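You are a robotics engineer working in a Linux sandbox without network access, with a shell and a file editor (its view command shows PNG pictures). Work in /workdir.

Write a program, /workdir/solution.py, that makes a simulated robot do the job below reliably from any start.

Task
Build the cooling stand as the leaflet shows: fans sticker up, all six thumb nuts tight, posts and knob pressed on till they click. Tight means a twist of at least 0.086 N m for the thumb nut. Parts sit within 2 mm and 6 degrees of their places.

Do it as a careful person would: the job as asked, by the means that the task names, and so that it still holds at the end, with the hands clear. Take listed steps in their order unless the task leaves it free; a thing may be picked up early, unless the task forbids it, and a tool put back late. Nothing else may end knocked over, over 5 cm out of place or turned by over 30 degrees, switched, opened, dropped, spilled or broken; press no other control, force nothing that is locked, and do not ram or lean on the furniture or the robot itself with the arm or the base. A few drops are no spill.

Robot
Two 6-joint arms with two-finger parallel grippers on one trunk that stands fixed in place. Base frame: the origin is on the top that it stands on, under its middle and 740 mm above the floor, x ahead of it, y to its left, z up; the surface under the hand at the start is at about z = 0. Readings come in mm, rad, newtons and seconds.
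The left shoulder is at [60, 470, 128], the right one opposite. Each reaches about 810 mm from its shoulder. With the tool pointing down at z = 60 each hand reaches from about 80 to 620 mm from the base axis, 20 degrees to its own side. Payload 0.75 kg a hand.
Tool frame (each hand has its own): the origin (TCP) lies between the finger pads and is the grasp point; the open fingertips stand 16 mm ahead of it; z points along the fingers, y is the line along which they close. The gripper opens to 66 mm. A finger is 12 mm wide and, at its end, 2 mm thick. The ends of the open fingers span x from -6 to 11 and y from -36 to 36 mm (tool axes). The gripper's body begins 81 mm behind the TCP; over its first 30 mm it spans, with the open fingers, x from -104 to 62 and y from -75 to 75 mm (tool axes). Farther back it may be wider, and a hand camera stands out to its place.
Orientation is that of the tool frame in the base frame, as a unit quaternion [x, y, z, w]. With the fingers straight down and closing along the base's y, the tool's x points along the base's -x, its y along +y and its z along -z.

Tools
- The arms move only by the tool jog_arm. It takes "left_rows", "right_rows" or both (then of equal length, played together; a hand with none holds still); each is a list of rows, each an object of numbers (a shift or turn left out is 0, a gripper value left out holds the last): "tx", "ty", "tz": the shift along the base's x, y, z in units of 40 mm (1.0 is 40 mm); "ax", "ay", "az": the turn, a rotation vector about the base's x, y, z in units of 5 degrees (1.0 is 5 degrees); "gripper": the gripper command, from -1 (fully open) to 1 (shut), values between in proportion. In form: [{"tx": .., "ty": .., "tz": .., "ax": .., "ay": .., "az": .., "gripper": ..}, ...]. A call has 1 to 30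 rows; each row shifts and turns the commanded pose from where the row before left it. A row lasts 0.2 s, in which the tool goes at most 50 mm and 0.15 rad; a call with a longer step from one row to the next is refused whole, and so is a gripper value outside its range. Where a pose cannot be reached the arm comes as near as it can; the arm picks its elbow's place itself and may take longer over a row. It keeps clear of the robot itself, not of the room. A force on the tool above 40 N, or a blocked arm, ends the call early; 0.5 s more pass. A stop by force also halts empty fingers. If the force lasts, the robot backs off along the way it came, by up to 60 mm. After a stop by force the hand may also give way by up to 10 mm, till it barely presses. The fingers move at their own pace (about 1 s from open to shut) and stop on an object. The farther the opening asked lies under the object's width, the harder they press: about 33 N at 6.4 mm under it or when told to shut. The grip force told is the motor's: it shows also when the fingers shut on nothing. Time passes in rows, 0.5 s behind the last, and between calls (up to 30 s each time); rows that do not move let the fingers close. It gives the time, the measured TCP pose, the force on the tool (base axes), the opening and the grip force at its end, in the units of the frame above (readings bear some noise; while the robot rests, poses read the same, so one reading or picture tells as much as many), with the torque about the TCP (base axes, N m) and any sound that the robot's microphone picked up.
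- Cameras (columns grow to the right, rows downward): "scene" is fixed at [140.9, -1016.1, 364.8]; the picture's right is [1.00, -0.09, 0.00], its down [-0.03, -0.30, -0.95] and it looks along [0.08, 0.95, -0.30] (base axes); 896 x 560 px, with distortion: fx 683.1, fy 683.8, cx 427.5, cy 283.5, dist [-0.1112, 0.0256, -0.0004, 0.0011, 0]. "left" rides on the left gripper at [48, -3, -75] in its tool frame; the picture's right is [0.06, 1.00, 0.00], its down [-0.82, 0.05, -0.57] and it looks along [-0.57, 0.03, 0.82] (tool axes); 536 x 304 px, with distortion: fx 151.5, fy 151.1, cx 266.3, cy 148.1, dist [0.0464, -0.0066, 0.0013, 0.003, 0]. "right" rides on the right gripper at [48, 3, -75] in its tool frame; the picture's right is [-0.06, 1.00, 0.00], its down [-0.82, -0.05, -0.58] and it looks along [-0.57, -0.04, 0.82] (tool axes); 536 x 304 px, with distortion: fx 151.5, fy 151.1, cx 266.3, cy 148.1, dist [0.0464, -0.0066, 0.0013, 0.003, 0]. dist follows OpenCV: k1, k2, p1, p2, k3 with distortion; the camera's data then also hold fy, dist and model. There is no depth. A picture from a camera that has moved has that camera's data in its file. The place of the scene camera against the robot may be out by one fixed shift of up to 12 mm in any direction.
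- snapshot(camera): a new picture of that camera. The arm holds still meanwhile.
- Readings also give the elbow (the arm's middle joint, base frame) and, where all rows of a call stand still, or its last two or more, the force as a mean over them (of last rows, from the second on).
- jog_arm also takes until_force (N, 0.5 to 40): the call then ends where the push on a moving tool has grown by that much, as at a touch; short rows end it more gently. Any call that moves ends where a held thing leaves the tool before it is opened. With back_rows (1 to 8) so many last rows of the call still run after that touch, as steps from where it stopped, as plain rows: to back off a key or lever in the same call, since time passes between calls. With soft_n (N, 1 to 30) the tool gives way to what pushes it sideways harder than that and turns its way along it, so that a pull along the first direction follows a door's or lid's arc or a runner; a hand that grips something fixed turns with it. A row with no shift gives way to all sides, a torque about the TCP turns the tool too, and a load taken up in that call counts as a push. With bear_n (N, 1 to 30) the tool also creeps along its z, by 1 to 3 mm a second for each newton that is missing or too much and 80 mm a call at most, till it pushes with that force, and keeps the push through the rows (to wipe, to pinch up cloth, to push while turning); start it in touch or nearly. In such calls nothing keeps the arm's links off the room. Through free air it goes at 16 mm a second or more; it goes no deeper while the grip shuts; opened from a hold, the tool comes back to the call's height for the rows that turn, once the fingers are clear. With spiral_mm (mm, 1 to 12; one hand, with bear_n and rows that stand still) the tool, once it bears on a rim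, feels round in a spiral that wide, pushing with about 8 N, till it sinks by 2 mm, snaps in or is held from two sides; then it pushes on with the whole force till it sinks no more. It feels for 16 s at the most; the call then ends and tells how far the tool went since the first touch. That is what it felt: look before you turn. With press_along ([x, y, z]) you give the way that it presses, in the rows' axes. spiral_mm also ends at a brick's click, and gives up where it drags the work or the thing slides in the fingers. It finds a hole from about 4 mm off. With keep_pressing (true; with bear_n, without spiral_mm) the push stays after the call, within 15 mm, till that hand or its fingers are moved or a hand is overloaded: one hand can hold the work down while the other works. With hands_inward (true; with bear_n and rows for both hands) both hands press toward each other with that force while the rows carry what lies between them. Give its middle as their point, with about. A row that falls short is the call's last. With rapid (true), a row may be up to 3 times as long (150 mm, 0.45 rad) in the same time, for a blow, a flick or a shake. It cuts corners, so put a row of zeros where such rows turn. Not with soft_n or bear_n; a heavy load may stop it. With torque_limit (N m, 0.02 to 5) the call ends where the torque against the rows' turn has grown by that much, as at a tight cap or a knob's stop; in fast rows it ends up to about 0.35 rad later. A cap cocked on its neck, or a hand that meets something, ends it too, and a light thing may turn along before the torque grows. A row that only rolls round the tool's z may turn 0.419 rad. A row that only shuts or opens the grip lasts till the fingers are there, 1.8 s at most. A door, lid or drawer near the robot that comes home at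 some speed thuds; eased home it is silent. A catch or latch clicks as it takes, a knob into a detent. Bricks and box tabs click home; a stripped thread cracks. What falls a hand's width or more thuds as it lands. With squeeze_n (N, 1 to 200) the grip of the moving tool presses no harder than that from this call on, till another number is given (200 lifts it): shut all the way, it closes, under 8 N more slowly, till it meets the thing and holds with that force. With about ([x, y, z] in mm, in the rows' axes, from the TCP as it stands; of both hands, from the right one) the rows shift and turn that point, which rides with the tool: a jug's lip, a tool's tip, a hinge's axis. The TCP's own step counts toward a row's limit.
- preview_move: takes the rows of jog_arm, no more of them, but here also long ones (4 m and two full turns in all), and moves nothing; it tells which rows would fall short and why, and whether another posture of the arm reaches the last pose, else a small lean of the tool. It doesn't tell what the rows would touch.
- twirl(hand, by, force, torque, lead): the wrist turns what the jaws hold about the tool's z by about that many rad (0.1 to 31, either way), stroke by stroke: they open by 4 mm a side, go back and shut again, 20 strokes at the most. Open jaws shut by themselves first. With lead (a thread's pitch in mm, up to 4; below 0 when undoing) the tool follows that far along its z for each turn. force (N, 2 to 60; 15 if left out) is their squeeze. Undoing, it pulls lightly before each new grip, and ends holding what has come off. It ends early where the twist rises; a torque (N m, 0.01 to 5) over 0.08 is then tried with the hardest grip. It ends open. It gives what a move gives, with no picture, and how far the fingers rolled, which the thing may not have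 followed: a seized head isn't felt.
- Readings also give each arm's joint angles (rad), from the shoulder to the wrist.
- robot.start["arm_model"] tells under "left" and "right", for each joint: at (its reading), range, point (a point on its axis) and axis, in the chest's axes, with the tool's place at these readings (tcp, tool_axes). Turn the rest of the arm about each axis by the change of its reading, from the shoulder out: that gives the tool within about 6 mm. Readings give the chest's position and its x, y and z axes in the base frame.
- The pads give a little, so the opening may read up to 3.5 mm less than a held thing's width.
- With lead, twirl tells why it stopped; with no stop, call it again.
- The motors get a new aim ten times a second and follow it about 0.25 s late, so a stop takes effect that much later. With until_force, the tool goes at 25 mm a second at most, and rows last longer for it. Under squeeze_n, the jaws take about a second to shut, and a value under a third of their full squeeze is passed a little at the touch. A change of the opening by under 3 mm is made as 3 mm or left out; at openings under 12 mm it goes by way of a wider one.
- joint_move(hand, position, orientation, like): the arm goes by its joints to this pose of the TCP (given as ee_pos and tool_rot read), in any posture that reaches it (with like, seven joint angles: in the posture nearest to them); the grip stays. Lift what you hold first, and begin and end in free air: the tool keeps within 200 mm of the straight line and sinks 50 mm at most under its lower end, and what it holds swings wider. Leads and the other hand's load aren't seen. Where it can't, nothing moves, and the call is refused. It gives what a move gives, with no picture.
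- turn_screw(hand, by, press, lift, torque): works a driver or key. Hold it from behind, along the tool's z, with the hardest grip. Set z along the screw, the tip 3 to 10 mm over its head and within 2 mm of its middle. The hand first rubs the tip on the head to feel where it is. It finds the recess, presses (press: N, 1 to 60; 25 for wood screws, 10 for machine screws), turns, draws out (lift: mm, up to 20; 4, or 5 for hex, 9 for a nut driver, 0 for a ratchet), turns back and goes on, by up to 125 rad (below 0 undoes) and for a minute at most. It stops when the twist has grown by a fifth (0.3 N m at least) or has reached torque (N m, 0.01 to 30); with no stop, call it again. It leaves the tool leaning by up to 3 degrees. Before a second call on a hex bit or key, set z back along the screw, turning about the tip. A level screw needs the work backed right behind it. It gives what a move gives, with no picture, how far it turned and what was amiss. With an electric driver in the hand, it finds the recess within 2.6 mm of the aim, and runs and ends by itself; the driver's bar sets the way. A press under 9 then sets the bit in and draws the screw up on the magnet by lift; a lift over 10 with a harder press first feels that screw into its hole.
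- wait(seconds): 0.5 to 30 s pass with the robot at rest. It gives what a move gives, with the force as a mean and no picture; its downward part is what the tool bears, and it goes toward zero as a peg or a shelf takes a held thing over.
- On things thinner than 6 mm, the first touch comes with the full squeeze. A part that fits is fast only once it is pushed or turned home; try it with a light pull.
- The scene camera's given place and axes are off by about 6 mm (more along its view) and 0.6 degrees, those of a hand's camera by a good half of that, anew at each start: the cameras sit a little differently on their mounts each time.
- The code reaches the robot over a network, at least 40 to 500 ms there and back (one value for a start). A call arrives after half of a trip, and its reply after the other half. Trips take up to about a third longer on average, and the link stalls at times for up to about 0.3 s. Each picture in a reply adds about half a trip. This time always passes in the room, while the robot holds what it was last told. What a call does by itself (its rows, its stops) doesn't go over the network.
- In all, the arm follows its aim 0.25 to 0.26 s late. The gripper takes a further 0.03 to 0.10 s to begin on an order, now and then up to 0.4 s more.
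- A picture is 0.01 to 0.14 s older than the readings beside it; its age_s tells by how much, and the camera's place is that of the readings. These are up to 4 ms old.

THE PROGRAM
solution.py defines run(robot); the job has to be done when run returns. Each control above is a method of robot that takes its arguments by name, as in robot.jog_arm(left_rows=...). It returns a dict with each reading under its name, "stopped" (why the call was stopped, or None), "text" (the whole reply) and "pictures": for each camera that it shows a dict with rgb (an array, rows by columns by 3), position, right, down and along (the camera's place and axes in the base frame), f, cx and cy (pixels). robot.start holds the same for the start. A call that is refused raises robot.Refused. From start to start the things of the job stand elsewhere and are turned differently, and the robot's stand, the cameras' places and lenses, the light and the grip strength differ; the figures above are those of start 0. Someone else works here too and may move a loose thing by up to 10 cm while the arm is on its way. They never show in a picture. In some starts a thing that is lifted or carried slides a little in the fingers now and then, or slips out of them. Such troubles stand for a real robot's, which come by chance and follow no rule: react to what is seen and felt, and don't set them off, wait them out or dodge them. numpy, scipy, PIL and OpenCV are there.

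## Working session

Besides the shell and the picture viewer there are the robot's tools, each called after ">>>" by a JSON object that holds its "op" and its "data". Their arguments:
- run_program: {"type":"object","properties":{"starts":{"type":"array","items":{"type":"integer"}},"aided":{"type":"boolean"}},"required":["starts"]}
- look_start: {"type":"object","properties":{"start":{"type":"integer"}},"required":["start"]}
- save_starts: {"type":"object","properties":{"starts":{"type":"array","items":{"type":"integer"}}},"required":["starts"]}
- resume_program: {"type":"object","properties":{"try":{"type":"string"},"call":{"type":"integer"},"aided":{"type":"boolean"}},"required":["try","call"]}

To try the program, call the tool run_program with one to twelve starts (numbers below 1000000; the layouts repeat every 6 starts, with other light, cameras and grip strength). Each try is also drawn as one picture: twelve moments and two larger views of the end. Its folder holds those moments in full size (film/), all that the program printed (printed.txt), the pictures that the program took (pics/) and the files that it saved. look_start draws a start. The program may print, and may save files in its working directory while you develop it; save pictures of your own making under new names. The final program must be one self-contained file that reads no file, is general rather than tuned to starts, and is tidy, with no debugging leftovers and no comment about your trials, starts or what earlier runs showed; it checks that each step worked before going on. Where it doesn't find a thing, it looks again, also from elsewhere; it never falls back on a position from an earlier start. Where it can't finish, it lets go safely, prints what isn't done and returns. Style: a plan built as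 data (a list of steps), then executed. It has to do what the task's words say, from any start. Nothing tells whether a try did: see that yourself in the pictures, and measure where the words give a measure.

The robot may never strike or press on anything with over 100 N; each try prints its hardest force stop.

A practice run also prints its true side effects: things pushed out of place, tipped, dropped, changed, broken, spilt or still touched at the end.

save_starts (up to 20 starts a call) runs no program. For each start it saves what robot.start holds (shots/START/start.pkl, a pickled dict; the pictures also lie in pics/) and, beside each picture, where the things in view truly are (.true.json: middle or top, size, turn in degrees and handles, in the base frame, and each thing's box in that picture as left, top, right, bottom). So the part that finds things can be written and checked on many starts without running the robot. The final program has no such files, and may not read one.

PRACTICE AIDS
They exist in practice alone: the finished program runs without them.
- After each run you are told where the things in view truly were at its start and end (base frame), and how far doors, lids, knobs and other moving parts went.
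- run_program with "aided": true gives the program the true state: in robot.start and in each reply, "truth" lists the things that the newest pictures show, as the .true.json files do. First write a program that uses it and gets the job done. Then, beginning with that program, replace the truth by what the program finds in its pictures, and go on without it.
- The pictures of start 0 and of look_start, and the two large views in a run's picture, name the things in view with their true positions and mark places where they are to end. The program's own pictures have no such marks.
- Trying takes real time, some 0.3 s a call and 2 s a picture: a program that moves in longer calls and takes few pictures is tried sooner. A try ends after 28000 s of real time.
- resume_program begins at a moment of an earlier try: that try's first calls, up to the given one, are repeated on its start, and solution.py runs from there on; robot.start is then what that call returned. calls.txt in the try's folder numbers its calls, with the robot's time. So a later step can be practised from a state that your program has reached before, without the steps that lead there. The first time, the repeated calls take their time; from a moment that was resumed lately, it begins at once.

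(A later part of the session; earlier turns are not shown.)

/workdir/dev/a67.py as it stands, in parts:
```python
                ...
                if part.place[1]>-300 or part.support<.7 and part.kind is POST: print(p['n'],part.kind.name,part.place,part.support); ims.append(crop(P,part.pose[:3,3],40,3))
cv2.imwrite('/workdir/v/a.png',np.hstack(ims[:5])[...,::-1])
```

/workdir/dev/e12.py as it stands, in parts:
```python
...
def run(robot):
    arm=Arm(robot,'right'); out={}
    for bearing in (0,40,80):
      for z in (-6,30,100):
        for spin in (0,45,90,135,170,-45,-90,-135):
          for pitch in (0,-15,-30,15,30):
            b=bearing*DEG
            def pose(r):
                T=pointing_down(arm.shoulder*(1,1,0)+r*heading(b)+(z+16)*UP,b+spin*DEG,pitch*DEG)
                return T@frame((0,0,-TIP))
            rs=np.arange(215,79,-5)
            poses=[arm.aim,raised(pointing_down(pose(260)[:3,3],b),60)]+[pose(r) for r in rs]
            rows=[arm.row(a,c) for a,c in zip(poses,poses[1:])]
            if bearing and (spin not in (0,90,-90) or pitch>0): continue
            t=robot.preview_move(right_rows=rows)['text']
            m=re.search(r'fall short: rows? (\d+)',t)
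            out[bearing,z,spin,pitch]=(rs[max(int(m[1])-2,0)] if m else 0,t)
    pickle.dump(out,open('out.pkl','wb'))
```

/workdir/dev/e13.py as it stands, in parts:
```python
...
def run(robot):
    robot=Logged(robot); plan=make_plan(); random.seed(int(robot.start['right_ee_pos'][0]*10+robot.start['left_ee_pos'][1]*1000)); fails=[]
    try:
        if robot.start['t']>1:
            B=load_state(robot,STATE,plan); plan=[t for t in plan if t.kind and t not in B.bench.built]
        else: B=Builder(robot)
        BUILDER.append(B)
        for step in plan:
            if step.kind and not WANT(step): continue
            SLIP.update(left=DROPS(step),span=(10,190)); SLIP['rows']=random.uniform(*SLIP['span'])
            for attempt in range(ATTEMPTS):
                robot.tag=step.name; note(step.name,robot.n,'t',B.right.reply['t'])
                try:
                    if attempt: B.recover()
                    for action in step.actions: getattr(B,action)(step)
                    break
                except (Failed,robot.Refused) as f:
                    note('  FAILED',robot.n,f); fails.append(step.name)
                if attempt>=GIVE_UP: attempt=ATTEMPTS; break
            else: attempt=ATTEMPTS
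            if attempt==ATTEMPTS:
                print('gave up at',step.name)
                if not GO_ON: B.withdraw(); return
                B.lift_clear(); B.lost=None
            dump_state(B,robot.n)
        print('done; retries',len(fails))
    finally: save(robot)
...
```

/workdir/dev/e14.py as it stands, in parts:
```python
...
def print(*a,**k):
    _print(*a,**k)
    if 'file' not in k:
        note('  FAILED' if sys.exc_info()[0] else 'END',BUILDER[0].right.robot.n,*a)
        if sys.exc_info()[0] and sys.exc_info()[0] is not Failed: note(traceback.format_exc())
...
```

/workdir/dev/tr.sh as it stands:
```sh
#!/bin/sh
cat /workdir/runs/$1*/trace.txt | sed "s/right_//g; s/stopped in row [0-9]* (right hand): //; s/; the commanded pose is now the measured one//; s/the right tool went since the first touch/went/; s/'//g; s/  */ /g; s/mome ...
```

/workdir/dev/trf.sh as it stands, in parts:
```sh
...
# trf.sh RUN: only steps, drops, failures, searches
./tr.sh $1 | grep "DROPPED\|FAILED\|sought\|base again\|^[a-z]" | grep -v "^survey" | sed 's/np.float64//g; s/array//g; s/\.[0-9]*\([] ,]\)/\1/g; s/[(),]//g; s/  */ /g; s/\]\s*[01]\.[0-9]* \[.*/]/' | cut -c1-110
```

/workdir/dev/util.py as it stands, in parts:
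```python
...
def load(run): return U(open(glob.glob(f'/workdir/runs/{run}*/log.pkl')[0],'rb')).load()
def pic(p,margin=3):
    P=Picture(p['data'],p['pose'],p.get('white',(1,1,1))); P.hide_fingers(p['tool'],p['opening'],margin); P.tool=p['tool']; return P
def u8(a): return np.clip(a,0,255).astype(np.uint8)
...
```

>>> {"op": "run_program", "data": {"starts": [61,64,65,66,67,68,69,70,71,72,74,75]}}

```text
start 61: the program ran to its end; ended at 2833 s after 1540 calls; force stops 0; side effects: none; picture: runs/026_start61/film.png
truly, at the start (base frame, mm): cooling stand base middle [258.0, -204.0, 31.0], turned -87.0 degrees; dust filter middle [95.0, -29.0, 4.0], turned -55.0 degrees; white fan middle [179.0, -5.0, 8.0], turned -99.0 degrees; finger guard middle [269.0, -416.0, 11.0], turned -96.0 degrees; dust filter middle [212.0, 108.0, 4.0], turned -75.0 degrees; white fan middle [256.0, -3.0, 8.0], turned -76.0 degrees; finger guard middle [351.0, -425.0, 11.0], turned -96.0 degrees; dust filter middle [308.0, 114.0, 4.0], turned -89.0 degrees; white fan middle [414.0, -20.0, 8.0], turned -74.0 degrees; finger guard middle [432.0, -434.0, 11.0], turned -96.0 degrees; thumb nut middle [312.0, 1.0, 6.0], turned 90.0 degrees; thumb nut middle [434.0, -184.0, 6.0], turned 111.0 degrees; thumb nut middle [367.0, -115.0, 6.0], turned 115.0 degrees; thumb nut middle [431.0, -243.0, 6.0], turned 63.0 degrees; thumb nut middle [377.0, -239.0, 6.0], turned 102.0 degrees; thumb nut middle [393.0, -282.0, 6.0], turned 78.0 degrees
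truly, at the end (base frame, mm): cooling stand base middle [257.0, -204.0, 31.0], turned -86.0 degrees; dust filter middle [272.0, -203.0, 32.0], turned 4.0 degrees; white fan middle [272.0, -203.0, 43.0], turned -86.0 degrees; finger guard middle [272.0, -204.0, 52.0], turned 4.0 degrees; dust filter middle [267.0, -129.0, 32.0], turned -86.0 degrees; white fan middle [277.0, -278.0, 43.0], turned -176.0 degrees; finger guard middle [268.0, -128.0, 52.0], turned 4.0 degrees; dust filter middle [277.0, -278.0, 32.0], turned -176.0 degrees; white fan middle [267.0, -129.0, 43.0], turned 4.0 degrees; finger guard middle [278.0, -278.0, 52.0], turned -86.0 degrees; thumb nut middle [299.0, -297.0, 60.0], turned 58.0 degrees; thumb nut middle [289.0, -147.0, 60.0], turned 77.0 degrees; thumb nut middle [256.0, -259.0, 60.0], turned 52.0 degrees; thumb nut middle [246.0, -110.0, 60.0], turned 16.0 degrees; thumb nut middle [251.0, -184.0, 60.0], turned 105.0 degrees; thumb nut middle [294.0, -222.0, 60.0], turned 63.0 degrees
parking the arms: the left arm stopped: stopped in row 25 (left hand): the arm was blocked; the commanded pose is now the measured one
thumb nut 1: the thumb nut is not where it was
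The cooling stand is built.

start 64: the program ran to its end; ended at 2561 s after 1386 calls; force stops 0; side effects: none; picture: runs/026_start64/film.png
truly, at the start (base frame, mm): cooling stand base middle [248.0, -216.0, 31.0], turned -105.0 degrees; dust filter middle [151.0, 81.0, 4.0], turned -91.0 degrees; white fan middle [202.0, -13.0, 8.0], turned -84.0 degrees; finger guard middle [222.0, -420.0, 11.0], turned -94.0 degrees; dust filter middle [297.0, 93.0, 4.0], turned -77.0 degrees; white fan middle [279.0, 3.0, 8.0], turned -103.0 degrees; finger guard middle [304.0, -425.0, 11.0], turned -94.0 degrees; dust filter middle [435.0, 99.0, 4.0], turned -89.0 degrees; white fan middle [412.0, 1.0, 8.0], turned -78.0 degrees; finger guard middle [386.0, -431.0, 11.0], turned -94.0 degrees; thumb nut middle [434.0, -220.0, 6.0], turned 65.0 degrees; thumb nut middle [386.0, -138.0, 6.0], turned 104.0 degrees; thumb nut middle [388.0, -203.0, 6.0], turned 91.0 degrees; thumb nut middle [422.0, -281.0, 6.0], turned 82.0 degrees; thumb nut middle [386.0, -289.0, 6.0], turned 92.0 degrees; thumb nut middle [419.0, -331.0, 6.0], turned 111.0 degrees
truly, at the end (base frame, mm): cooling stand base middle [243.0, -220.0, 31.0], turned -107.0 degrees; dust filter middle [279.0, -152.0, 32.0], turned -107.0 degrees; white fan middle [257.0, -223.0, 43.0], turned -107.0 degrees; finger guard middle [235.0, -296.0, 52.0], turned -17.0 degrees; dust filter middle [257.0, -223.0, 32.0], turned -107.0 degrees; white fan middle [280.0, -153.0, 43.0], turned -17.0 degrees; finger guard middle [279.0, -152.0, 52.0], turned -17.0 degrees; dust filter middle [235.0, -296.0, 32.0], turned -107.0 degrees; white fan middle [235.0, -296.0, 43.0], turned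 -17.0 degrees; finger guard middle [257.0, -224.0, 52.0], turned -17.0 degrees; thumb nut middle [266.0, -127.0, 60.0], turned 10.0 degrees; thumb nut middle [293.0, -177.0, 60.0], turned 56.0 degrees; thumb nut middle [244.0, -199.0, 60.0], turned 30.0 degrees; thumb nut middle [222.0, -271.0, 60.0], turned 63.0 degrees; thumb nut middle [271.0, -249.0, 60.0], turned 45.0 degrees; thumb nut middle [249.0, -321.0, 60.0], turned 107.0 degrees
finger guard 3: the finger guard is not where it was
post 4: the base is not where it was
The cooling stand is built.

start 65: the program ran to its end; ended at 3841 s after 1722 calls; force stops 1, the hardest at 40 N; side effects: none; picture: runs/026_start65/film.png
truly, at the start (base frame, mm): cooling stand base middle [224.0, -209.0, 31.0], turned -68.0 degrees; dust filter middle [226.0, 123.0, 4.0], turned -82.0 degrees; white fan middle [145.0, 2.0, 8.0], turned -95.0 degrees; finger guard middle [261.0, -418.0, 11.0], turned -90.0 degrees; dust filter middle [296.0, 97.0, 4.0], turned -87.0 degrees; white fan middle [313.0, -8.0, 8.0], turned -90.0 degrees; finger guard middle [343.0, -418.0, 11.0], turned -90.0 degrees; dust filter middle [382.0, 123.0, 4.0], turned -77.0 degrees; white fan middle [429.0, 4.0, 8.0], turned -90.0 degrees; finger guard middle [425.0, -418.0, 11.0], turned -90.0 degrees; thumb nut middle [400.0, -47.0, 6.0], turned 59.0 degrees; thumb nut middle [425.0, -213.0, 6.0], turned 72.0 degrees; thumb nut middle [377.0, -118.0, 6.0], turned 103.0 degrees; thumb nut middle [371.0, -240.0, 6.0], turned 125.0 degrees; thumb nut middle [402.0, -284.0, 6.0], turned 84.0 degrees; thumb nut middle [427.0, -353.0, 6.0], turned 55.0 degrees
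truly, at the end (base frame, mm): cooling stand base middle [230.0, -198.0, 31.0], turned -72.0 degrees; dust filter middle [244.0, -194.0, 32.0], turned -162.0 degrees; white fan middle [244.0, -194.0, 43.0], turned -162.0 degrees; finger guard middle [244.0, -194.0, 52.0], turned -72.0 degrees; dust filter middle [221.0, -122.0, 32.0], turned 108.0 degrees; white fan middle [221.0, -122.0, 43.0], turned -162.0 degrees; finger guard middle [222.0, -122.0, 52.0], turned -73.0 degrees; dust filter middle [267.0, -266.0, 32.0], turned -162.0 degrees; white fan middle [267.0, -265.0, 43.0], turned -162.0 degrees; finger guard middle [267.0, -266.0, 52.0], turned -73.0 degrees; thumb nut middle [196.0, -109.0, 60.0], turned 52.0 degrees; thumb nut middle [242.0, -252.0, 60.0], turned 15.0 degrees; thumb nut middle [219.0, -181.0, 60.0], turned 139.0 degrees; thumb nut middle [269.0, -207.0, 60.0], turned 111.0 degrees; thumb nut middle [247.0, -135.0, 60.0], turned 117.0 degrees; thumb nut middle [292.0, -278.0, 60.0], turned -30.0 degrees
fan 1: the fan jams on the studs
fan 3: the fan is not where it was
thumb nut 1: the fingers did not close on the nut
The cooling stand is built.

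start 66: the program ran to its end; ended at 2513 s after 1406 calls; force stops 0; side effects: none; picture: runs/026_start66/film.png
truly, at the start (base frame, mm): cooling stand base middle [274.0, -206.0, 31.0], turned -85.0 degrees; dust filter middle [198.0, 60.0, 4.0], turned -81.0 degrees; white fan middle [104.0, -21.0, 8.0], turned -71.0 degrees; finger guard middle [268.0, -420.0, 11.0], turned -84.0 degrees; dust filter middle [309.0, 107.0, 4.0], turned -69.0 degrees; white fan middle [280.0, 4.0, 8.0], turned -89.0 degrees; finger guard middle [349.0, -411.0, 11.0], turned -84.0 degrees; dust filter middle [406.0, 96.0, 4.0], turned -80.0 degrees; white fan middle [421.0, -31.0, 8.0], turned -92.0 degrees; finger guard middle [431.0, -402.0, 11.0], turned -84.0 degrees; thumb nut middle [419.0, -179.0, 6.0], turned 127.0 degrees; thumb nut middle [399.0, -93.0, 6.0], turned 96.0 degrees; thumb nut middle [384.0, -168.0, 6.0], turned 99.0 degrees; thumb nut middle [405.0, -246.0, 6.0], turned 80.0 degrees; thumb nut middle [447.0, -247.0, 6.0], turned 80.0 degrees; thumb nut middle [422.0, -313.0, 6.0], turned 66.0 degrees
truly, at the end (base frame, mm): cooling stand base middle [270.0, -208.0, 31.0], turned -86.0 degrees; dust filter middle [279.0, -133.0, 32.0], turned 4.0 degrees; white fan middle [290.0, -282.0, 43.0], turned -176.0 degrees; finger guard middle [284.0, -208.0, 52.0], turned -85.0 degrees; dust filter middle [284.0, -208.0, 32.0], turned -176.0 degrees; white fan middle [278.0, -133.0, 43.0], turned -86.0 degrees; finger guard middle [279.0, -132.0, 52.0], turned 5.0 degrees; dust filter middle [290.0, -283.0, 32.0], turned -176.0 degrees; white fan middle [284.0, -208.0, 43.0], turned -176.0 degrees; finger guard middle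 [290.0, -283.0, 52.0], turned -86.0 degrees; thumb nut middle [306.0, -226.0, 60.0], turned 124.0 degrees; thumb nut middle [300.0, -151.0, 60.0], turned 93.0 degrees; thumb nut middle [263.0, -189.0, 60.0], turned 126.0 degrees; thumb nut middle [257.0, -114.0, 60.0], turned 86.0 degrees; thumb nut middle [312.0, -300.0, 60.0], turned -119.0 degrees; thumb nut middle [269.0, -264.0, 60.0], turned 60.0 degrees
The cooling stand is built.

start 67: the program ran to its end; ended at 2601 s after 1442 calls; force stops 0; side effects: none; picture: runs/026_start67/film.png
truly, at the start (base frame, mm): cooling stand base middle [258.0, -204.0, 31.0], turned -87.0 degrees; dust filter middle [95.0, -29.0, 4.0], turned -55.0 degrees; white fan middle [179.0, -5.0, 8.0], turned -99.0 degrees; finger guard middle [269.0, -416.0, 11.0], turned -96.0 degrees; dust filter middle [212.0, 108.0, 4.0], turned -75.0 degrees; white fan middle [256.0, -3.0, 8.0], turned -76.0 degrees; finger guard middle [351.0, -425.0, 11.0], turned -96.0 degrees; dust filter middle [308.0, 114.0, 4.0], turned -89.0 degrees; white fan middle [414.0, -20.0, 8.0], turned -74.0 degrees; finger guard middle [432.0, -434.0, 11.0], turned -96.0 degrees; thumb nut middle [312.0, 1.0, 6.0], turned 90.0 degrees; thumb nut middle [434.0, -184.0, 6.0], turned 111.0 degrees; thumb nut middle [367.0, -115.0, 6.0], turned 115.0 degrees; thumb nut middle [431.0, -243.0, 6.0], turned 63.0 degrees; thumb nut middle [377.0, -239.0, 6.0], turned 102.0 degrees; thumb nut middle [393.0, -282.0, 6.0], turned 78.0 degrees
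truly, at the end (base frame, mm): cooling stand base middle [251.0, -209.0, 31.0], turned -87.0 degrees; dust filter middle [261.0, -134.0, 32.0], turned 3.0 degrees; white fan middle [265.0, -209.0, 43.0], turned -87.0 degrees; finger guard middle [265.0, -209.0, 52.0], turned 3.0 degrees; dust filter middle [265.0, -209.0, 32.0], turned 3.0 degrees; white fan middle [270.0, -283.0, 43.0], turned -177.0 degrees; finger guard middle [262.0, -133.0, 52.0], turned 3.0 degrees; dust filter middle [270.0, -282.0, 32.0], turned -87.0 degrees; white fan middle [261.0, -133.0, 43.0], turned 3.0 degrees; finger guard middle [270.0, -283.0, 52.0], turned -87.0 degrees; thumb nut middle [291.0, -302.0, 60.0], turned 3.0 degrees; thumb nut middle [249.0, -264.0, 60.0], turned 71.0 degrees; thumb nut middle [240.0, -114.0, 60.0], turned 88.0 degrees; thumb nut middle [287.0, -227.0, 60.0], turned 12.0 degrees; thumb nut middle [282.0, -152.0, 60.0], turned 124.0 degrees; thumb nut middle [244.0, -189.0, 60.0], turned 85.0 degrees
post 3: the post does not go over its pin
The cooling stand is built.

start 68: the program ran to its end; ended at 3001 s after 1486 calls; force stops 0; side effects: none; picture: runs/026_start68/film.png
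truly, at the start (base frame, mm): cooling stand base middle [224.0, -214.0, 31.0], turned -114.0 degrees; dust filter middle [226.0, 117.0, 4.0], turned -113.0 degrees; white fan middle [169.0, -1.0, 8.0], turned -70.0 degrees; finger guard middle [251.0, -436.0, 11.0], turned -89.0 degrees; dust filter middle [306.0, 90.0, 4.0], turned -90.0 degrees; white fan middle [280.0, -3.0, 8.0], turned -110.0 degrees; finger guard middle [333.0, -435.0, 11.0], turned -89.0 degrees; dust filter middle [398.0, 94.0, 4.0], turned -67.0 degrees; white fan middle [402.0, 0.0, 8.0], turned -80.0 degrees; finger guard middle [415.0, -434.0, 11.0], turned -89.0 degrees; thumb nut middle [435.0, -149.0, 6.0], turned 110.0 degrees; thumb nut middle [452.0, -238.0, 6.0], turned 88.0 degrees; thumb nut middle [390.0, -130.0, 6.0], turned 100.0 degrees; thumb nut middle [406.0, -192.0, 6.0], turned 102.0 degrees; thumb nut middle [403.0, -256.0, 6.0], turned 105.0 degrees; thumb nut middle [409.0, -315.0, 6.0], turned 128.0 degrees
truly, at the end (base frame, mm): cooling stand base middle [221.0, -217.0, 31.0], turned -114.0 degrees; dust filter middle [266.0, -155.0, 32.0], turned 156.0 degrees; white fan middle [235.0, -223.0, 43.0], turned -114.0 degrees; finger guard middle [265.0, -155.0, 52.0], turned -24.0 degrees; dust filter middle [234.0, -224.0, 32.0], turned 156.0 degrees; white fan middle [265.0, -154.0, 43.0], turned -114.0 degrees; finger guard middle [234.0, -223.0, 52.0], turned -24.0 degrees; dust filter middle [203.0, -291.0, 32.0], turned 156.0 degrees; white fan middle [204.0, -292.0, 43.0], turned -24.0 degrees; finger guard middle [203.0, -291.0, 52.0], turned -24.0 degrees; thumb nut middle [213.0, -318.0, 60.0], turned -23.0 degrees; thumb nut middle [193.0,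 -265.0, 60.0], turned -26.0 degrees; thumb nut middle [224.0, -197.0, 60.0], turned 55.0 degrees; thumb nut middle [275.0, -181.0, 60.0], turned 88.0 degrees; thumb nut middle [255.0, -128.0, 60.0], turned 82.0 degrees; thumb nut middle [244.0, -250.0, 60.0], turned 53.0 degrees
dust filter 2: the dust filter is not where it was
dust filter 3: the dust filter is not where it was
The cooling stand is built.

start 69: the program ran to its end; ended at 2515 s after 1384 calls; force stops 0; side effects: none; picture: runs/026_start69/film.png
truly, at the start (base frame, mm): cooling stand base middle [241.0, -199.0, 31.0], turned -90.0 degrees; dust filter middle [115.0, -49.0, 4.0], turned -105.0 degrees; white fan middle [110.0, -134.0, 8.0], turned -82.0 degrees; finger guard middle [179.0, -389.0, 11.0], turned -95.0 degrees; dust filter middle [203.0, 118.0, 4.0], turned -91.0 degrees; white fan middle [275.0, 5.0, 8.0], turned -96.0 degrees; finger guard middle [260.0, -395.0, 11.0], turned -95.0 degrees; dust filter middle [472.0, 73.0, 4.0], turned -76.0 degrees; white fan middle [387.0, -6.0, 8.0], turned -94.0 degrees; finger guard middle [342.0, -402.0, 11.0], turned -95.0 degrees; thumb nut middle [403.0, -89.0, 6.0], turned 92.0 degrees; thumb nut middle [345.0, -140.0, 6.0], turned 78.0 degrees; thumb nut middle [352.0, -187.0, 6.0], turned 97.0 degrees; thumb nut middle [347.0, -268.0, 6.0], turned 122.0 degrees; thumb nut middle [415.0, -300.0, 6.0], turned 104.0 degrees; thumb nut middle [395.0, -208.0, 6.0], turned 99.0 degrees
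truly, at the end (base frame, mm): cooling stand base middle [240.0, -200.0, 31.0], turned -90.0 degrees; dust filter middle [254.0, -126.0, 32.0], turned 0.0 degrees; white fan middle [254.0, -201.0, 43.0], turned -90.0 degrees; finger guard middle [254.0, -276.0, 52.0], turned -90.0 degrees; dust filter middle [254.0, -201.0, 32.0], turned 180.0 degrees; white fan middle [254.0, -126.0, 43.0], turned -90.0 degrees; finger guard middle [255.0, -201.0, 52.0], turned 0.0 degrees; dust filter middle [254.0, -276.0, 32.0], turned 90.0 degrees; white fan middle [254.0, -275.0, 43.0], turned 180.0 degrees; finger guard middle [255.0, -125.0, 52.0], turned 0.0 degrees; thumb nut middle [235.0, -105.0, 60.0], turned 71.0 degrees; thumb nut middle [234.0, -255.0, 60.0], turned 57.0 degrees; thumb nut middle [275.0, -221.0, 60.0], turned 92.0 degrees; thumb nut middle [235.0, -180.0, 60.0], turned 134.0 degrees; thumb nut middle [274.0, -296.0, 60.0], turned 69.0 degrees; thumb nut middle [275.0, -146.0, 60.0], turned 91.0 degrees
The cooling stand is built.

start 70: the program ran to its end; ended at 2736 s after 1468 calls; force stops 0; side effects: none; picture: runs/026_start70/film.png
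truly, at the start (base frame, mm): cooling stand base middle [248.0, -216.0, 31.0], turned -105.0 degrees; dust filter middle [151.0, 81.0, 4.0], turned -91.0 degrees; white fan middle [202.0, -13.0, 8.0], turned -84.0 degrees; finger guard middle [222.0, -420.0, 11.0], turned -94.0 degrees; dust filter middle [297.0, 93.0, 4.0], turned -77.0 degrees; white fan middle [279.0, 3.0, 8.0], turned -103.0 degrees; finger guard middle [304.0, -425.0, 11.0], turned -94.0 degrees; dust filter middle [435.0, 99.0, 4.0], turned -89.0 degrees; white fan middle [412.0, 1.0, 8.0], turned -78.0 degrees; finger guard middle [386.0, -431.0, 11.0], turned -94.0 degrees; thumb nut middle [434.0, -220.0, 6.0], turned 65.0 degrees; thumb nut middle [386.0, -138.0, 6.0], turned 104.0 degrees; thumb nut middle [388.0, -203.0, 6.0], turned 91.0 degrees; thumb nut middle [422.0, -281.0, 6.0], turned 82.0 degrees; thumb nut middle [386.0, -289.0, 6.0], turned 92.0 degrees; thumb nut middle [419.0, -331.0, 6.0], turned 111.0 degrees
truly, at the end (base frame, mm): cooling stand base middle [245.0, -214.0, 31.0], turned -105.0 degrees; dust filter middle [278.0, -144.0, 32.0], turned -105.0 degrees; white fan middle [259.0, -218.0, 43.0], turned -105.0 degrees; finger guard middle [241.0, -290.0, 52.0], turned -15.0 degrees; dust filter middle [260.0, -217.0, 32.0], turned -105.0 degrees; white fan middle [279.0, -145.0, 43.0], turned -15.0 degrees; finger guard middle [279.0, -145.0, 52.0], turned -15.0 degrees; dust filter middle [241.0, -290.0, 32.0], turned -105.0 degrees; white fan middle [241.0, -290.0, 43.0], turned -15.0 degrees; finger guard middle [259.0, -217.0, 52.0], turned -15.0 degrees; thumb nut middle [293.0, -169.0, 60.0], turned 11.0 degrees; thumb nut middle [227.0, -265.0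, 60.0], turned 87.0 degrees; thumb nut middle [255.0, -314.0, 60.0], turned 84.0 degrees; thumb nut middle [246.0, -193.0, 60.0], turned 65.0 degrees; thumb nut middle [265.0, -120.0, 60.0], turned 83.0 degrees; thumb nut middle [274.0, -242.0, 60.0], turned 115.0 degrees
finger guard 3: the finger guard is not where it was
post 4: the base is not where it was
The cooling stand is built.

start 71: the program ran to its end; ended at 2639 s after 1402 calls; force stops 0; side effects: none; picture: runs/026_start71/film.png
truly, at the start (base frame, mm): cooling stand base middle [224.0, -209.0, 31.0], turned -68.0 degrees; dust filter middle [226.0, 123.0, 4.0], turned -82.0 degrees; white fan middle [145.0, 2.0, 8.0], turned -95.0 degrees; finger guard middle [261.0, -418.0, 11.0], turned -90.0 degrees; dust filter middle [296.0, 97.0, 4.0], turned -87.0 degrees; white fan middle [313.0, -8.0, 8.0], turned -90.0 degrees; finger guard middle [343.0, -418.0, 11.0], turned -90.0 degrees; dust filter middle [382.0, 123.0, 4.0], turned -77.0 degrees; white fan middle [429.0, 4.0, 8.0], turned -90.0 degrees; finger guard middle [425.0, -418.0, 11.0], turned -90.0 degrees; thumb nut middle [400.0, -47.0, 6.0], turned 59.0 degrees; thumb nut middle [425.0, -213.0, 6.0], turned 72.0 degrees; thumb nut middle [377.0, -118.0, 6.0], turned 103.0 degrees; thumb nut middle [371.0, -240.0, 6.0], turned 125.0 degrees; thumb nut middle [402.0, -284.0, 6.0], turned 84.0 degrees; thumb nut middle [427.0, -353.0, 6.0], turned 55.0 degrees
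truly, at the end (base frame, mm): cooling stand base middle [216.0, -216.0, 31.0], turned -68.0 degrees; dust filter middle [230.0, -211.0, 32.0], turned -158.0 degrees; white fan middle [203.0, -141.0, 43.0], turned -159.0 degrees; finger guard middle [230.0, -211.0, 52.0], turned -68.0 degrees; dust filter middle [203.0, -141.0, 32.0], turned 111.0 degrees; white fan middle [230.0, -210.0, 43.0], turned -158.0 degrees; finger guard middle [203.0, -140.0, 52.0], turned -69.0 degrees; dust filter middle [257.0, -280.0, 32.0], turned -158.0 degrees; white fan middle [257.0, -281.0, 43.0], turned -69.0 degrees; finger guard middle [257.0, -280.0, 52.0], turned -68.0 degrees; thumb nut middle [204.0, -199.0, 60.0], turned 24.0 degrees; thumb nut middle [232.0, -269.0, 60.0], turned 18.0 degrees; thumb nut middle [256.0, -222.0, 60.0], turned 162.0 degrees; thumb nut middle [177.0, -129.0, 60.0], turned 4.0 degrees; thumb nut middle [229.0, -152.0, 60.0], turned 130.0 degrees; thumb nut middle [284.0, -291.0, 60.0], turned 36.0 degrees
thumb nut 1: the fingers did not close on the thumb nut
The cooling stand is built.

start 72: the program ran to its end; ended at 818 s after 473 calls; force stops 0; side effects: none; picture: runs/026_start72/film.png
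truly, at the start (base frame, mm): cooling stand base middle [274.0, -206.0, 31.0], turned -85.0 degrees; dust filter middle [198.0, 60.0, 4.0], turned -81.0 degrees; white fan middle [104.0, -21.0, 8.0], turned -71.0 degrees; finger guard middle [268.0, -420.0, 11.0], turned -84.0 degrees; dust filter middle [309.0, 107.0, 4.0], turned -69.0 degrees; white fan middle [280.0, 4.0, 8.0], turned -89.0 degrees; finger guard middle [349.0, -411.0, 11.0], turned -84.0 degrees; dust filter middle [406.0, 96.0, 4.0], turned -80.0 degrees; white fan middle [421.0, -31.0, 8.0], turned -92.0 degrees; finger guard middle [431.0, -402.0, 11.0], turned -84.0 degrees; thumb nut middle [419.0, -179.0, 6.0], turned 127.0 degrees; thumb nut middle [399.0, -93.0, 6.0], turned 96.0 degrees; thumb nut middle [384.0, -168.0, 6.0], turned 99.0 degrees; thumb nut middle [405.0, -246.0, 6.0], turned 80.0 degrees; thumb nut middle [447.0, -247.0, 6.0], turned 80.0 degrees; thumb nut middle [422.0, -313.0, 6.0], turned 66.0 degrees
truly, at the end (base frame, mm): 
dust filter 1: the right arm stopped: stopped in row 18 (right hand): the held thing left the tool; the commanded pose is now the measured one
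dust filter 1: the dust filter jams on the studs
dust filter 1: the base is not in sight
dust filter 1: the right arm stopped: stopped in row 8 (right hand): the held thing left the tool; the commanded pose is now the measured one
dust filter 2: the dust filter jams on the studs
dust filter 2: the base is not in sight
dust filter 2: the base is not in sight
dust filter 2: the base is not in sight
dust filter 2: the right arm stopped: stopped in row 17 (right hand): the held thing left the tool; the commanded pose is now the measured one
dust filter 2: the dust filter jams on the studs
dust filter 2: the base is not in sight
dust filter 2: the base is not in sight
dust filter 2: the base is not in sight
dust filter 2: the base is not in sight
Not done: dust filter 2, dust filter 3, fan 1, fan 2, fan 3, finger guard 1, finger guard 2, finger guard 3, thumb nut 1, thumb nut 2, thumb nut 3, thumb nut 4, thumb nut 5, thumb nut 6, post 1, post 2, post 3, post 4, knob 1

start 74: the program ran to its end; ended at 2894 s after 1449 calls; force stops 0; side effects: none; picture: runs/026_start74/film.png
truly, at the start (base frame, mm): cooling stand base middle [224.0, -214.0, 31.0], turned -114.0 degrees; dust filter middle [226.0, 117.0, 4.0], turned -113.0 degrees; white fan middle [169.0, -1.0, 8.0], turned -70.0 degrees; finger guard middle [251.0, -436.0, 11.0], turned -89.0 degrees; dust filter middle [306.0, 90.0, 4.0], turned -90.0 degrees; white fan middle [280.0, -3.0, 8.0], turned -110.0 degrees; finger guard middle [333.0, -435.0, 11.0], turned -89.0 degrees; dust filter middle [398.0, 94.0, 4.0], turned -67.0 degrees; white fan middle [402.0, 0.0, 8.0], turned -80.0 degrees; finger guard middle [415.0, -433.0, 11.0], turned -89.0 degrees; thumb nut middle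 [435.0, -149.0, 6.0], turned 110.0 degrees; thumb nut middle [452.0, -238.0, 6.0], turned 88.0 degrees; thumb nut middle [390.0, -130.0, 6.0], turned 100.0 degrees; thumb nut middle [406.0, -192.0, 6.0], turned 102.0 degrees; thumb nut middle [403.0, -256.0, 6.0], turned 105.0 degrees; thumb nut middle [409.0, -315.0, 6.0], turned 128.0 degrees
truly, at the end (base frame, mm): cooling stand base middle [223.0, -216.0, 31.0], turned -114.0 degrees; dust filter middle [268.0, -153.0, 32.0], turned 66.0 degrees; white fan middle [237.0, -222.0, 43.0], turned -114.0 degrees; finger guard middle [267.0, -154.0, 52.0], turned -25.0 degrees; dust filter middle [236.0, -222.0, 32.0], turned 156.0 degrees; white fan middle [267.0, -154.0, 43.0], turned -114.0 degrees; finger guard middle [236.0, -222.0, 52.0], turned -24.0 degrees; dust filter middle [206.0, -291.0, 32.0], turned -114.0 degrees; white fan middle [206.0, -290.0, 43.0], turned -24.0 degrees; finger guard middle [205.0, -290.0, 52.0], turned -24.0 degrees; thumb nut middle [216.0, -317.0, 60.0], turned -4.0 degrees; thumb nut middle [196.0, -264.0, 60.0], turned -29.0 degrees; thumb nut middle [247.0, -248.0, 60.0], turned 46.0 degrees; thumb nut middle [257.0, -127.0, 60.0], turned 86.0 degrees; thumb nut middle [277.0, -180.0, 60.0], turned 52.0 degrees; thumb nut middle [226.0, -195.0, 60.0], turned 56.0 degrees
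fan 1: the fingers did not close on the fan
The cooling stand is built.

start 75: the program ran to its end; ended at 2953 s after 1440 calls; force stops 0; side effects: none; picture: runs/026_start75/film.png
truly, at the start (base frame, mm): cooling stand base middle [241.0, -199.0, 31.0], turned -90.0 degrees; dust filter middle [115.0, -49.0, 4.0], turned -105.0 degrees; white fan middle [110.0, -134.0, 8.0], turned -82.0 degrees; finger guard middle [179.0, -389.0, 11.0], turned -95.0 degrees; dust filter middle [203.0, 118.0, 4.0], turned -91.0 degrees; white fan middle [275.0, 5.0, 8.0], turned -96.0 degrees; finger guard middle [260.0, -395.0, 11.0], turned -95.0 degrees; dust filter middle [472.0, 73.0, 4.0], turned -76.0 degrees; white fan middle [387.0, -6.0, 8.0], turned -94.0 degrees; finger guard middle [342.0, -402.0, 11.0], turned -95.0 degrees; thumb nut middle [403.0, -90.0, 6.0], turned 92.0 degrees; thumb nut middle [345.0, -140.0, 6.0], turned 78.0 degrees; thumb nut middle [351.0, -187.0, 6.0], turned 97.0 degrees; thumb nut middle [347.0, -268.0, 6.0], turned 122.0 degrees; thumb nut middle [415.0, -300.0, 6.0], turned 104.0 degrees; thumb nut middle [395.0, -208.0, 6.0], turned 99.0 degrees
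truly, at the end (base frame, mm): cooling stand base middle [239.0, -200.0, 31.0], turned -90.0 degrees; dust filter middle [254.0, -125.0, 32.0], turned 0.0 degrees; white fan middle [253.0, -201.0, 43.0], turned -90.0 degrees; finger guard middle [254.0, -276.0, 52.0], turned -90.0 degrees; dust filter middle [254.0, -201.0, 32.0], turned 180.0 degrees; white fan middle [254.0, -125.0, 43.0], turned -90.0 degrees; finger guard middle [254.0, -201.0, 52.0], turned -1.0 degrees; dust filter middle [254.0, -275.0, 32.0], turned 90.0 degrees; white fan middle [254.0, -275.0, 43.0], turned 180.0 degrees; finger guard middle [254.0, -126.0, 52.0], turned 0.0 degrees; thumb nut middle [234.0, -105.0, 60.0], turned 33.0 degrees; thumb nut middle [274.0, -221.0, 60.0], turned 63.0 degrees; thumb nut middle [274.0, -146.0, 60.0], turned 98.0 degrees; thumb nut middle [234.0, -180.0, 60.0], turned 153.0 degrees; thumb nut middle [234.0, -255.0, 60.0], turned 93.0 degrees; thumb nut middle [274.0, -296.0, 60.0], turned -52.0 degrees
dust filter 2: the dust filter is not where it was
thumb nut 2: the thumb nut is not where it was
The cooling stand is built.
```

```bash
cd /workdir/dev; python3 - <<'E'
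from util import *
D=load('026_start61')
for l in D['log'][:6]:
    r=l['r']; k=l['k']
    print(l['n'],l['name'],l['where'][:5],len(k.get('left_rows',[])),r.get('left_ee_pos'),r.get('left_joint angles'),r.get('stopped'),r.get('left_wrist_force'))
E
head -8 ../runs/026_start61/calls.txt | cut -c1-400; echo; ./tr.sh 026_start72 | grep -v "settle\|^survey" | sed 's/np.float64//g; s/array//g' | cut -c1-170 | head -90
```

```text
1 joint_move ['anchor', 'park', 'withdraw', 'carry_out', 'carry_out'] 0 [392.7, 83.5, 255.8] [0.859, 0.88, 0.0, 0.037, 0.005, 2.211, 0.864] None [9.2, -10.7, 3.2]
2 jog_arm ['send', 'follow', 'move', 'travel', 'park'] 25 [459.5, 157.4, 262.9] [0.661, 0.855, 0.0, 0.061, 0.009, 2.206, 0.67] stopped in row 25 (left hand): the arm was blocked; the commanded pose is now the measured one [1.2, -0.3, 0.9]
3 joint_move ['anchor', 'park', 'recover', 'carry_out', 'carry_out'] 0 [335.1, 411.0, 266.2] [0.209, -0.241, 0.0, 1.703, 0.002, 1.695, 0.211] None [13.8, -3.0, 9.3]
4 jog_arm ['send', 'follow', 'move', 'travel', 'park'] 8 [333.4, 413.8, 267.4] [0.204, -0.251, 0.0, 1.709, -0.002, 1.695, 0.206] None [4.7, -1.5, 3.6]
5 jog_arm ['send', 'follow', 'move', 'travel', 'park'] 8 [328.5, 412.7, 269.8] [0.209, -0.269, 0.0, 1.719, 0.0, 1.696, 0.204] None [-0.5, 1.5, 0.7]
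6 jog_arm ['send', 'follow', 'move', 'travel', 'park'] 0 [328.6, 412.6, 269.8] [0.209, -0.269, 0.0, 1.719, 0.0, 1.696, 0.204] None [0.5, 0.1, 0.6]
1 2.5 s joint_move
2 8.8 s jog_arm
3 11.4 s joint_move
4 13.6 s jog_arm
5 15.8 s jog_arm
6 18.5 s jog_arm
7 21.9 s jog_arm
8 22.0 s snapshot

parking the arms 0 t 0.0
finding the base 2 t 7.8
finding the parts 40 t 60.2
dust filter 1 76 t 119.3
 grasp right dust filter [187.38 67.37 5.2 ] spin 114 pitch 0 x 2
 again 1.0 [ 187.01 66.9 4.89 0.15 -0.16 -170. ]
 grasp right dust filter [187.01 66.9 4.89] spin -67 pitch 0 x 2
 again 1.0 [187.54 67.35 6.65 -0.12 -0.12 10.12]
 grip 93 0 -> 48.9 29.1 tool [189.48 68.03 18.46]
 took 93 [-0. 0.32 0. 0.09 0. 0.05]
 FAILED 95 dust filter 1: the right arm stopped: the held thing left the tool
 base again 1.0 209 [ 269.19 -197.27 27.96 0.01 -0.02 -83.48]
 sought 109 []
 grasp left dust filter [298.14 117.05 6.36] spin -12 pitch 0 x 2
 again 1.0 [299.16 115.57 7.1 -0.17 -0.15 -68.12]
 grasp left dust filter [299.16 115.57 7.1 ] spin -12 pitch 0 x 2
 again 1.0 [298.77 115.75 7.14 -0.21 0.07 -68.13]
 grip 149 0 -> 48.9 29.0 tool [299.84 114.14 17.93]
 took 149 [-0. 0.3 -0. -0.27 -0. 0.12]
 grip 156 66 -> 65.9 0.0 tool [176.39 47.26 19.35]
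 grasp right dust filter [175. 50. 8.] spin 28 pitch 0 x 2
 again 0.97 [174.38 49.48 5.64 -0.08 0.1 105.13]
 grasp right dust filter [174.38 49.48 5.64] spin 28 pitch 0 x 2
 again 1.0 [174.15 49.24 6.28 -0.24 -0.05 104.92]
 grip 170 0 -> 48.9 29.2 tool [173.11 51.33 16.5 ]
 took 170 [ 0. 0.42 -0. -0.1 0. -0.02]
 held 173 0.9 71 [ 0.63 -0.36 -2.49 -0.12 1.2 0.05] [ 1.61 -0.36 12.72]
 base 0.94 48 [ 268.85 -197.47 28.01 0.02 -0. -83.63]
 tap 176 [0. 0.] [-0.14 -0.09 -4.56]
 short 191 4.19690025784584
 FAILED 191 dust filter 1: the dust filter jams on the studs
 base again 0.56 115 [ 269.16 -197.31 27.85 -0.01 -0. -83.49]
 base again 0.53 111 [ 268.94 -197.05 28.06 -0. -0.03 -83.41]
 base again 0.47 101 [ 269.04 -197.19 28.25 0.01 -0. -83.57]
 FAILED 201 dust filter 1: the base is not in sight
 base again 0.56 114 [ 269.1 -197.44 28.03 0. -0. -83.48]
 base again 0.51 108 [ 269.16 -197.17 28.1 -0.01 -0.05 -83.41]
 FAILED 209 dust filter 1: the right arm stopped: the held thing left the tool
 base again 0.89 193 [ 269.13 -197.28 28.1 0. -0.02 -83.47]
 sought 223 [((1.0), ([257.11, -73.32, 33.54, 0.37, 0.41, 82.58])), ((1.0), ([257.11, -73.32, 33.55, 0.37, 0.43, 82.58])), ((1.0), ([257.1 , -73.33, 33.57, 0.36, 0.43, 82
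 grasp right dust filter [257.11 -73.32 33.54] spin 19 pitch 0 x 2
 again 0.94 [256.95 -74.54 33.87 0.23 0.32 82.59]
 grasp right dust filter [256.95 -74.54 33.87] spin 19 pitch 0 x 2
 again 0.99 [256.57 -74.66 34.88 0.14 0.16 82.44]
 grip 238 0 -> 48.9 29.0 tool [258.52 -72.42 47.36]
 took 238 [-0. -1.97 0. -0.09 0. -0.07]
 held 241 0.91 73 [ 1.57 0. 0.87 -0.32 -0.07 0.13] [ 0.93 -0.36 11.61]
 base 1.0 46 [ 268.92 -197.5 28. 0.01 -0.01 -83.59]
 tap 247 [0. 0.] [-0.36 0.14 -0.94]
 tap 255 [ 0.5 -0.25] [ 0.71 0.32 -4.52]
 short 270 0.11574155129632402
 grip 271 66 -> 65.9 0.1 tool [ 275.98 -120.64 47.84]
 base 0.97 76 [ 268.67 -197.56 28.26 0.02 -0.06 -83.54]
 check 275 0.97 85 [ 0.23 0.4 -1.43 0.17 -0.26 -0.08]
dust filter 2 275 t 470.5
 grasp left dust filter [395.36 108.02 5.9 ] spin -32 pitch 0 x 2
 again 1.0 [395.86 105.88 5.93 -0.26 0.01 -79.08]
 grasp left dust filter [395.86 105.88 5.93] spin -32 pitch 0 x 2
 again 1.0 [395.62 106.03 6.54 -0.32 0.14 -78.99]
 grip 292 0 -> 48.9 28.7 tool [396.15 105.14 17.59]
 took 292 [ 0. 0.25 -0. -0.22 0. -0.1 ]
 grip 299 66 -> 65.9 0.0 tool [176.22 50.96 18.55]
 grasp right dust filter [175. 50. 8.] spin 28 pitch 0 x 2
 again 1.0 [174.06 52.91 5.45 -0.09 0.05 105.09]
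 grasp right dust filter [174.06 52.91 5.45] spin 27 pitch 0 x 2
 again 1.0 [173.79 52.13 6.5 -0.19 -0.04 105.22]
 grip 314 0 -> 48.9 29.2 tool [173.01 53.89 17.52]
 took 314 [ 0. -0.07 -0. 0.12 0. 0.02]
 held 317 0.97 76 [ 0.76 0.12 1.05 -0.06 0.08 0.08] [ 1.18 -0.23 9.97]
 base 0.91 60 [ 269.22 -197. 27.79 0.02 -0. -83.54]
 tap 323 [0. 0.] [ 0.47 0.84 -0.39]
 tap 329 [ 0. -0.25] [-0.45 -0.77 -5.32]
 short 342 6.677585947434487
 FAILED 342 dust filter 2: the dust filter jams on the studs
 base again 0.6 108 [ 267.86 -198.99 27.99 -0.03 -0.04 -83.54]
 base again 0.62 113 [ 267.98 -199.26 28.18 0. -0.03 -83.44]
 base again 0.41 74 [ 267.75 -199.12 28.18 0.02 0.01 -83.6 ]
 FAILED 352 dust filter 2: the base is not in sight
 base again 0.61 108 [ 267.81 -199.2 27.98 -0.02 -0.05 -83.5 ]
 base again 0.59 107 [ 267.86 -199.34 28.14 -0. -0.03 -83.46]
 base again 0.41 74 [ 267.46 -199.5 28.21 0.02 0. -83.6 ]
 FAILED 361 dust filter 2: the base is not in sight
 base again 0.6 107 [ 267.61 -198.94 28.18 -0.02 -0.04 -83.52]
 base again 0.59 106 [ 267.97 -199.45 28.11 -0. -0.03 -83.44]
 base again 0.41 76 [ 267.43 -199.3 28.16 0.02 0. -83.62]
 FAILED 370 dust filter 2: the base is not in sight
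 base again 0.61 109 [ 267.75 -199.31 27.81 -0.02 -0.04 -83.53]
 base again 0.61 111 [ 267.74 -199.36 28.16 0.01 -0.03 -83.44]
 FAILED 378 dust filter 2: the right arm stopped: the held thing left the tool
 base again 0.88 166 [ 267.9 -199.35 28.15 0.05 0.02 -83.54]
```

View /workdir/runs/026_start72/film.png

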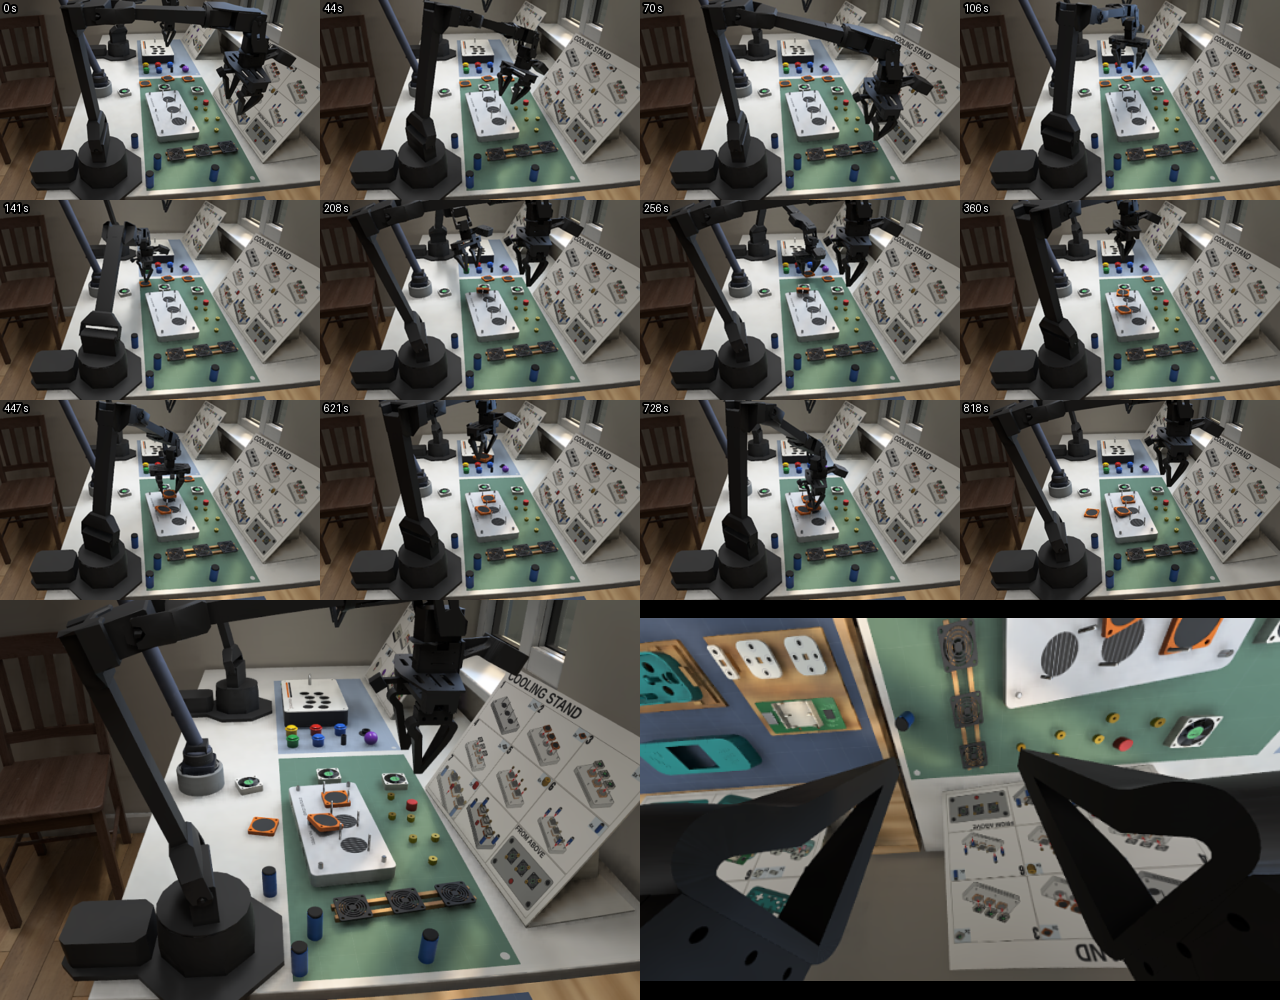

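```bash
cd /workdir/dev; cat > a68.py <<'E'
from util import *
D=load('026_start72'); ims=[]
for l in D['log']:
    if l['n'] in (94,95,96,97,208,209,377,378): print(l['n'],l['name'],l['where'][1:6],len(l['k'].get('right_rows',[])),l['r'].get('right_ee_pos'),l['r'].get('right_gripper_width'),l['r'].get('heard'),l['r'].get('stopped'))
for p in D['pics']:
    if 95<p['n']<=110 or p['n'] in (173,) or 191<p['n']<209:
        print(p['n'],p['by'],p['tool'][:3,3]); im=u8(pic(p).rgb*1.1).copy(); cv2.putText(im,str(p['n']),(5,290),0,.8,(255,255,0),2); ims.append(im)
ims=ims[:8]+[ims[0]*0]*(8-len(ims))
cv2.imwrite('/workdir/v/a.png',np.vstack([np.hstack(ims[k:k+2]) for k in (0,2,4,6)])[...,::-1])
E
python3 a68.py;  ./tr.sh 026_start72 | grep -v "settle\|^survey" | sed 's/np.float64//g; s/array//g' | cut -c1-150 | sed -n 91,112p
```

```text
94 jog_arm ['follow', 'move', 'rise', 'pick', 'fetch'] 6 [203.8, 62.7, 35.9] 48.9 None None
95 jog_arm ['follow', 'move', 'travel', 'line_up', 'put_on'] 22 [288.6, -127.0, 110.5] 0.0 None stopped in row 18 (right hand): the held thing left the tool; the commanded pose is now the measured one
96 preview_move ['look_at', 'find_base_again', 'recover', 'carry_out', 'carry_out'] 2 None None None None
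97 jog_arm ['follow', 'move', 'travel', 'look_at', 'find_base_again'] 4 [288.3, -126.5, 115.7] 0.0 None None
208 preview_move ['look_at', 'find_base_again', 'recover', 'carry_out', 'carry_out'] 2 None None None None
209 jog_arm ['follow', 'move', 'travel', 'look_at', 'find_base_again'] 19 [257.8, -211.3, 240.2] 0.0 thud stopped in row 8 (right hand): the held thing left the tool; the commanded pose is now the measured one
377 preview_move ['look_at', 'find_base_again', 'recover', 'carry_out', 'carry_out'] 2 None None None None
378 jog_arm ['follow', 'move', 'travel', 'look_at', 'find_base_again'] 19 [255.3, -186.5, 240.9] 0.0 thud stopped in row 17 (right hand): the held thing left the tool; the commanded pose is now the measured one
100 find_base_again [ 249.43 -199.23  196.4 ]
103 seek [ 274.9  -121.02  138.2 ]
106 seek [ 266.21 -108.24  138.41]
109 seek [ 294.23 -125.43  137.34]
173 line_up [ 273.13 -118.85   88.19]
195 find_base_again [ 250.12 -201.2   203.9 ]
198 find_base_again [ 248.01 -215.7   244.49]
201 find_base_again [ 244.5  -179.47  240.48]
204 find_base_again [ 248.63 -201.61  205.58]
207 find_base_again [ 247.83 -220.13  243.42]
 sought 392 [((0.99), ([ 207.59, -119.99, 33.84, 0.12, -0.37, 15.99])), ((0.99), ([ 207.59, -119.99, 33.85, 0.1 , -0.38, 15.99])), ((0.99), ([ 207.59,
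 grasp right dust filter [ 207.59 -119.99 33.84] spin -51 pitch 0 x 2
 again 1.0 [ 207.8 -120.11 33.95 0.03 -0.29 16.09]
 grasp right dust filter [ 207.8 -120.11 33.95] spin -51 pitch 0 x 2
 again 1.0 [ 207.5 -120.31 34.78 -0.09 -0.24 15.99]
 grip 404 0 -> 48.9 28.5 tool [ 209.14 -119.62 46.81]
 took 404 [-0. -0.02 -0. 0.06 -0. -0.27]
 held 407 0.92 73 [ 0.22 -0.02 0.96 -0.11 0.44 0.11] [ 1.6 -0.25 11.06]
 base 0.88 65 [ 268.15 -199.47 27.98 0.03 0.01 -83.61]
 tap 411 [0. 0.] [ 0.32 0.05 -1.18]
 tap 418 [-0.5 0. ] [-0.75 -0.45 -7.33]
 short 428 6.206511370492279
 FAILED 428 dust filter 2: the dust filter jams on the studs
 base again 0.62 112 [ 264.01 -203.22 28.06 -0.03 -0.05 -84.24]
 base again 0.59 106 [ 264.45 -203.66 28.05 -0.01 -0.03 -84.17]
 base again 0.42 74 [ 264.07 -203.4 28.19 0.02 -0. -84.29]
 FAILED 438 dust filter 2: the base is not in sight
 base again 0.61 109 [ 264.19 -203.35 28.09 -0.03 -0.04 -84.23]
 base again 0.6 108 [ 264.3 -203.6 28.04 -0.01 -0.02 -84.15]
 base again 0.42 76 [ 264.19 -203.71 28.21 0.02 -0. -84.32]
 FAILED 447 dust filter 2: the base is not in sight
 base again 0.61 111 [ 264.17 -203.32 27.94 -0.02 -0.05 -84.23]
```

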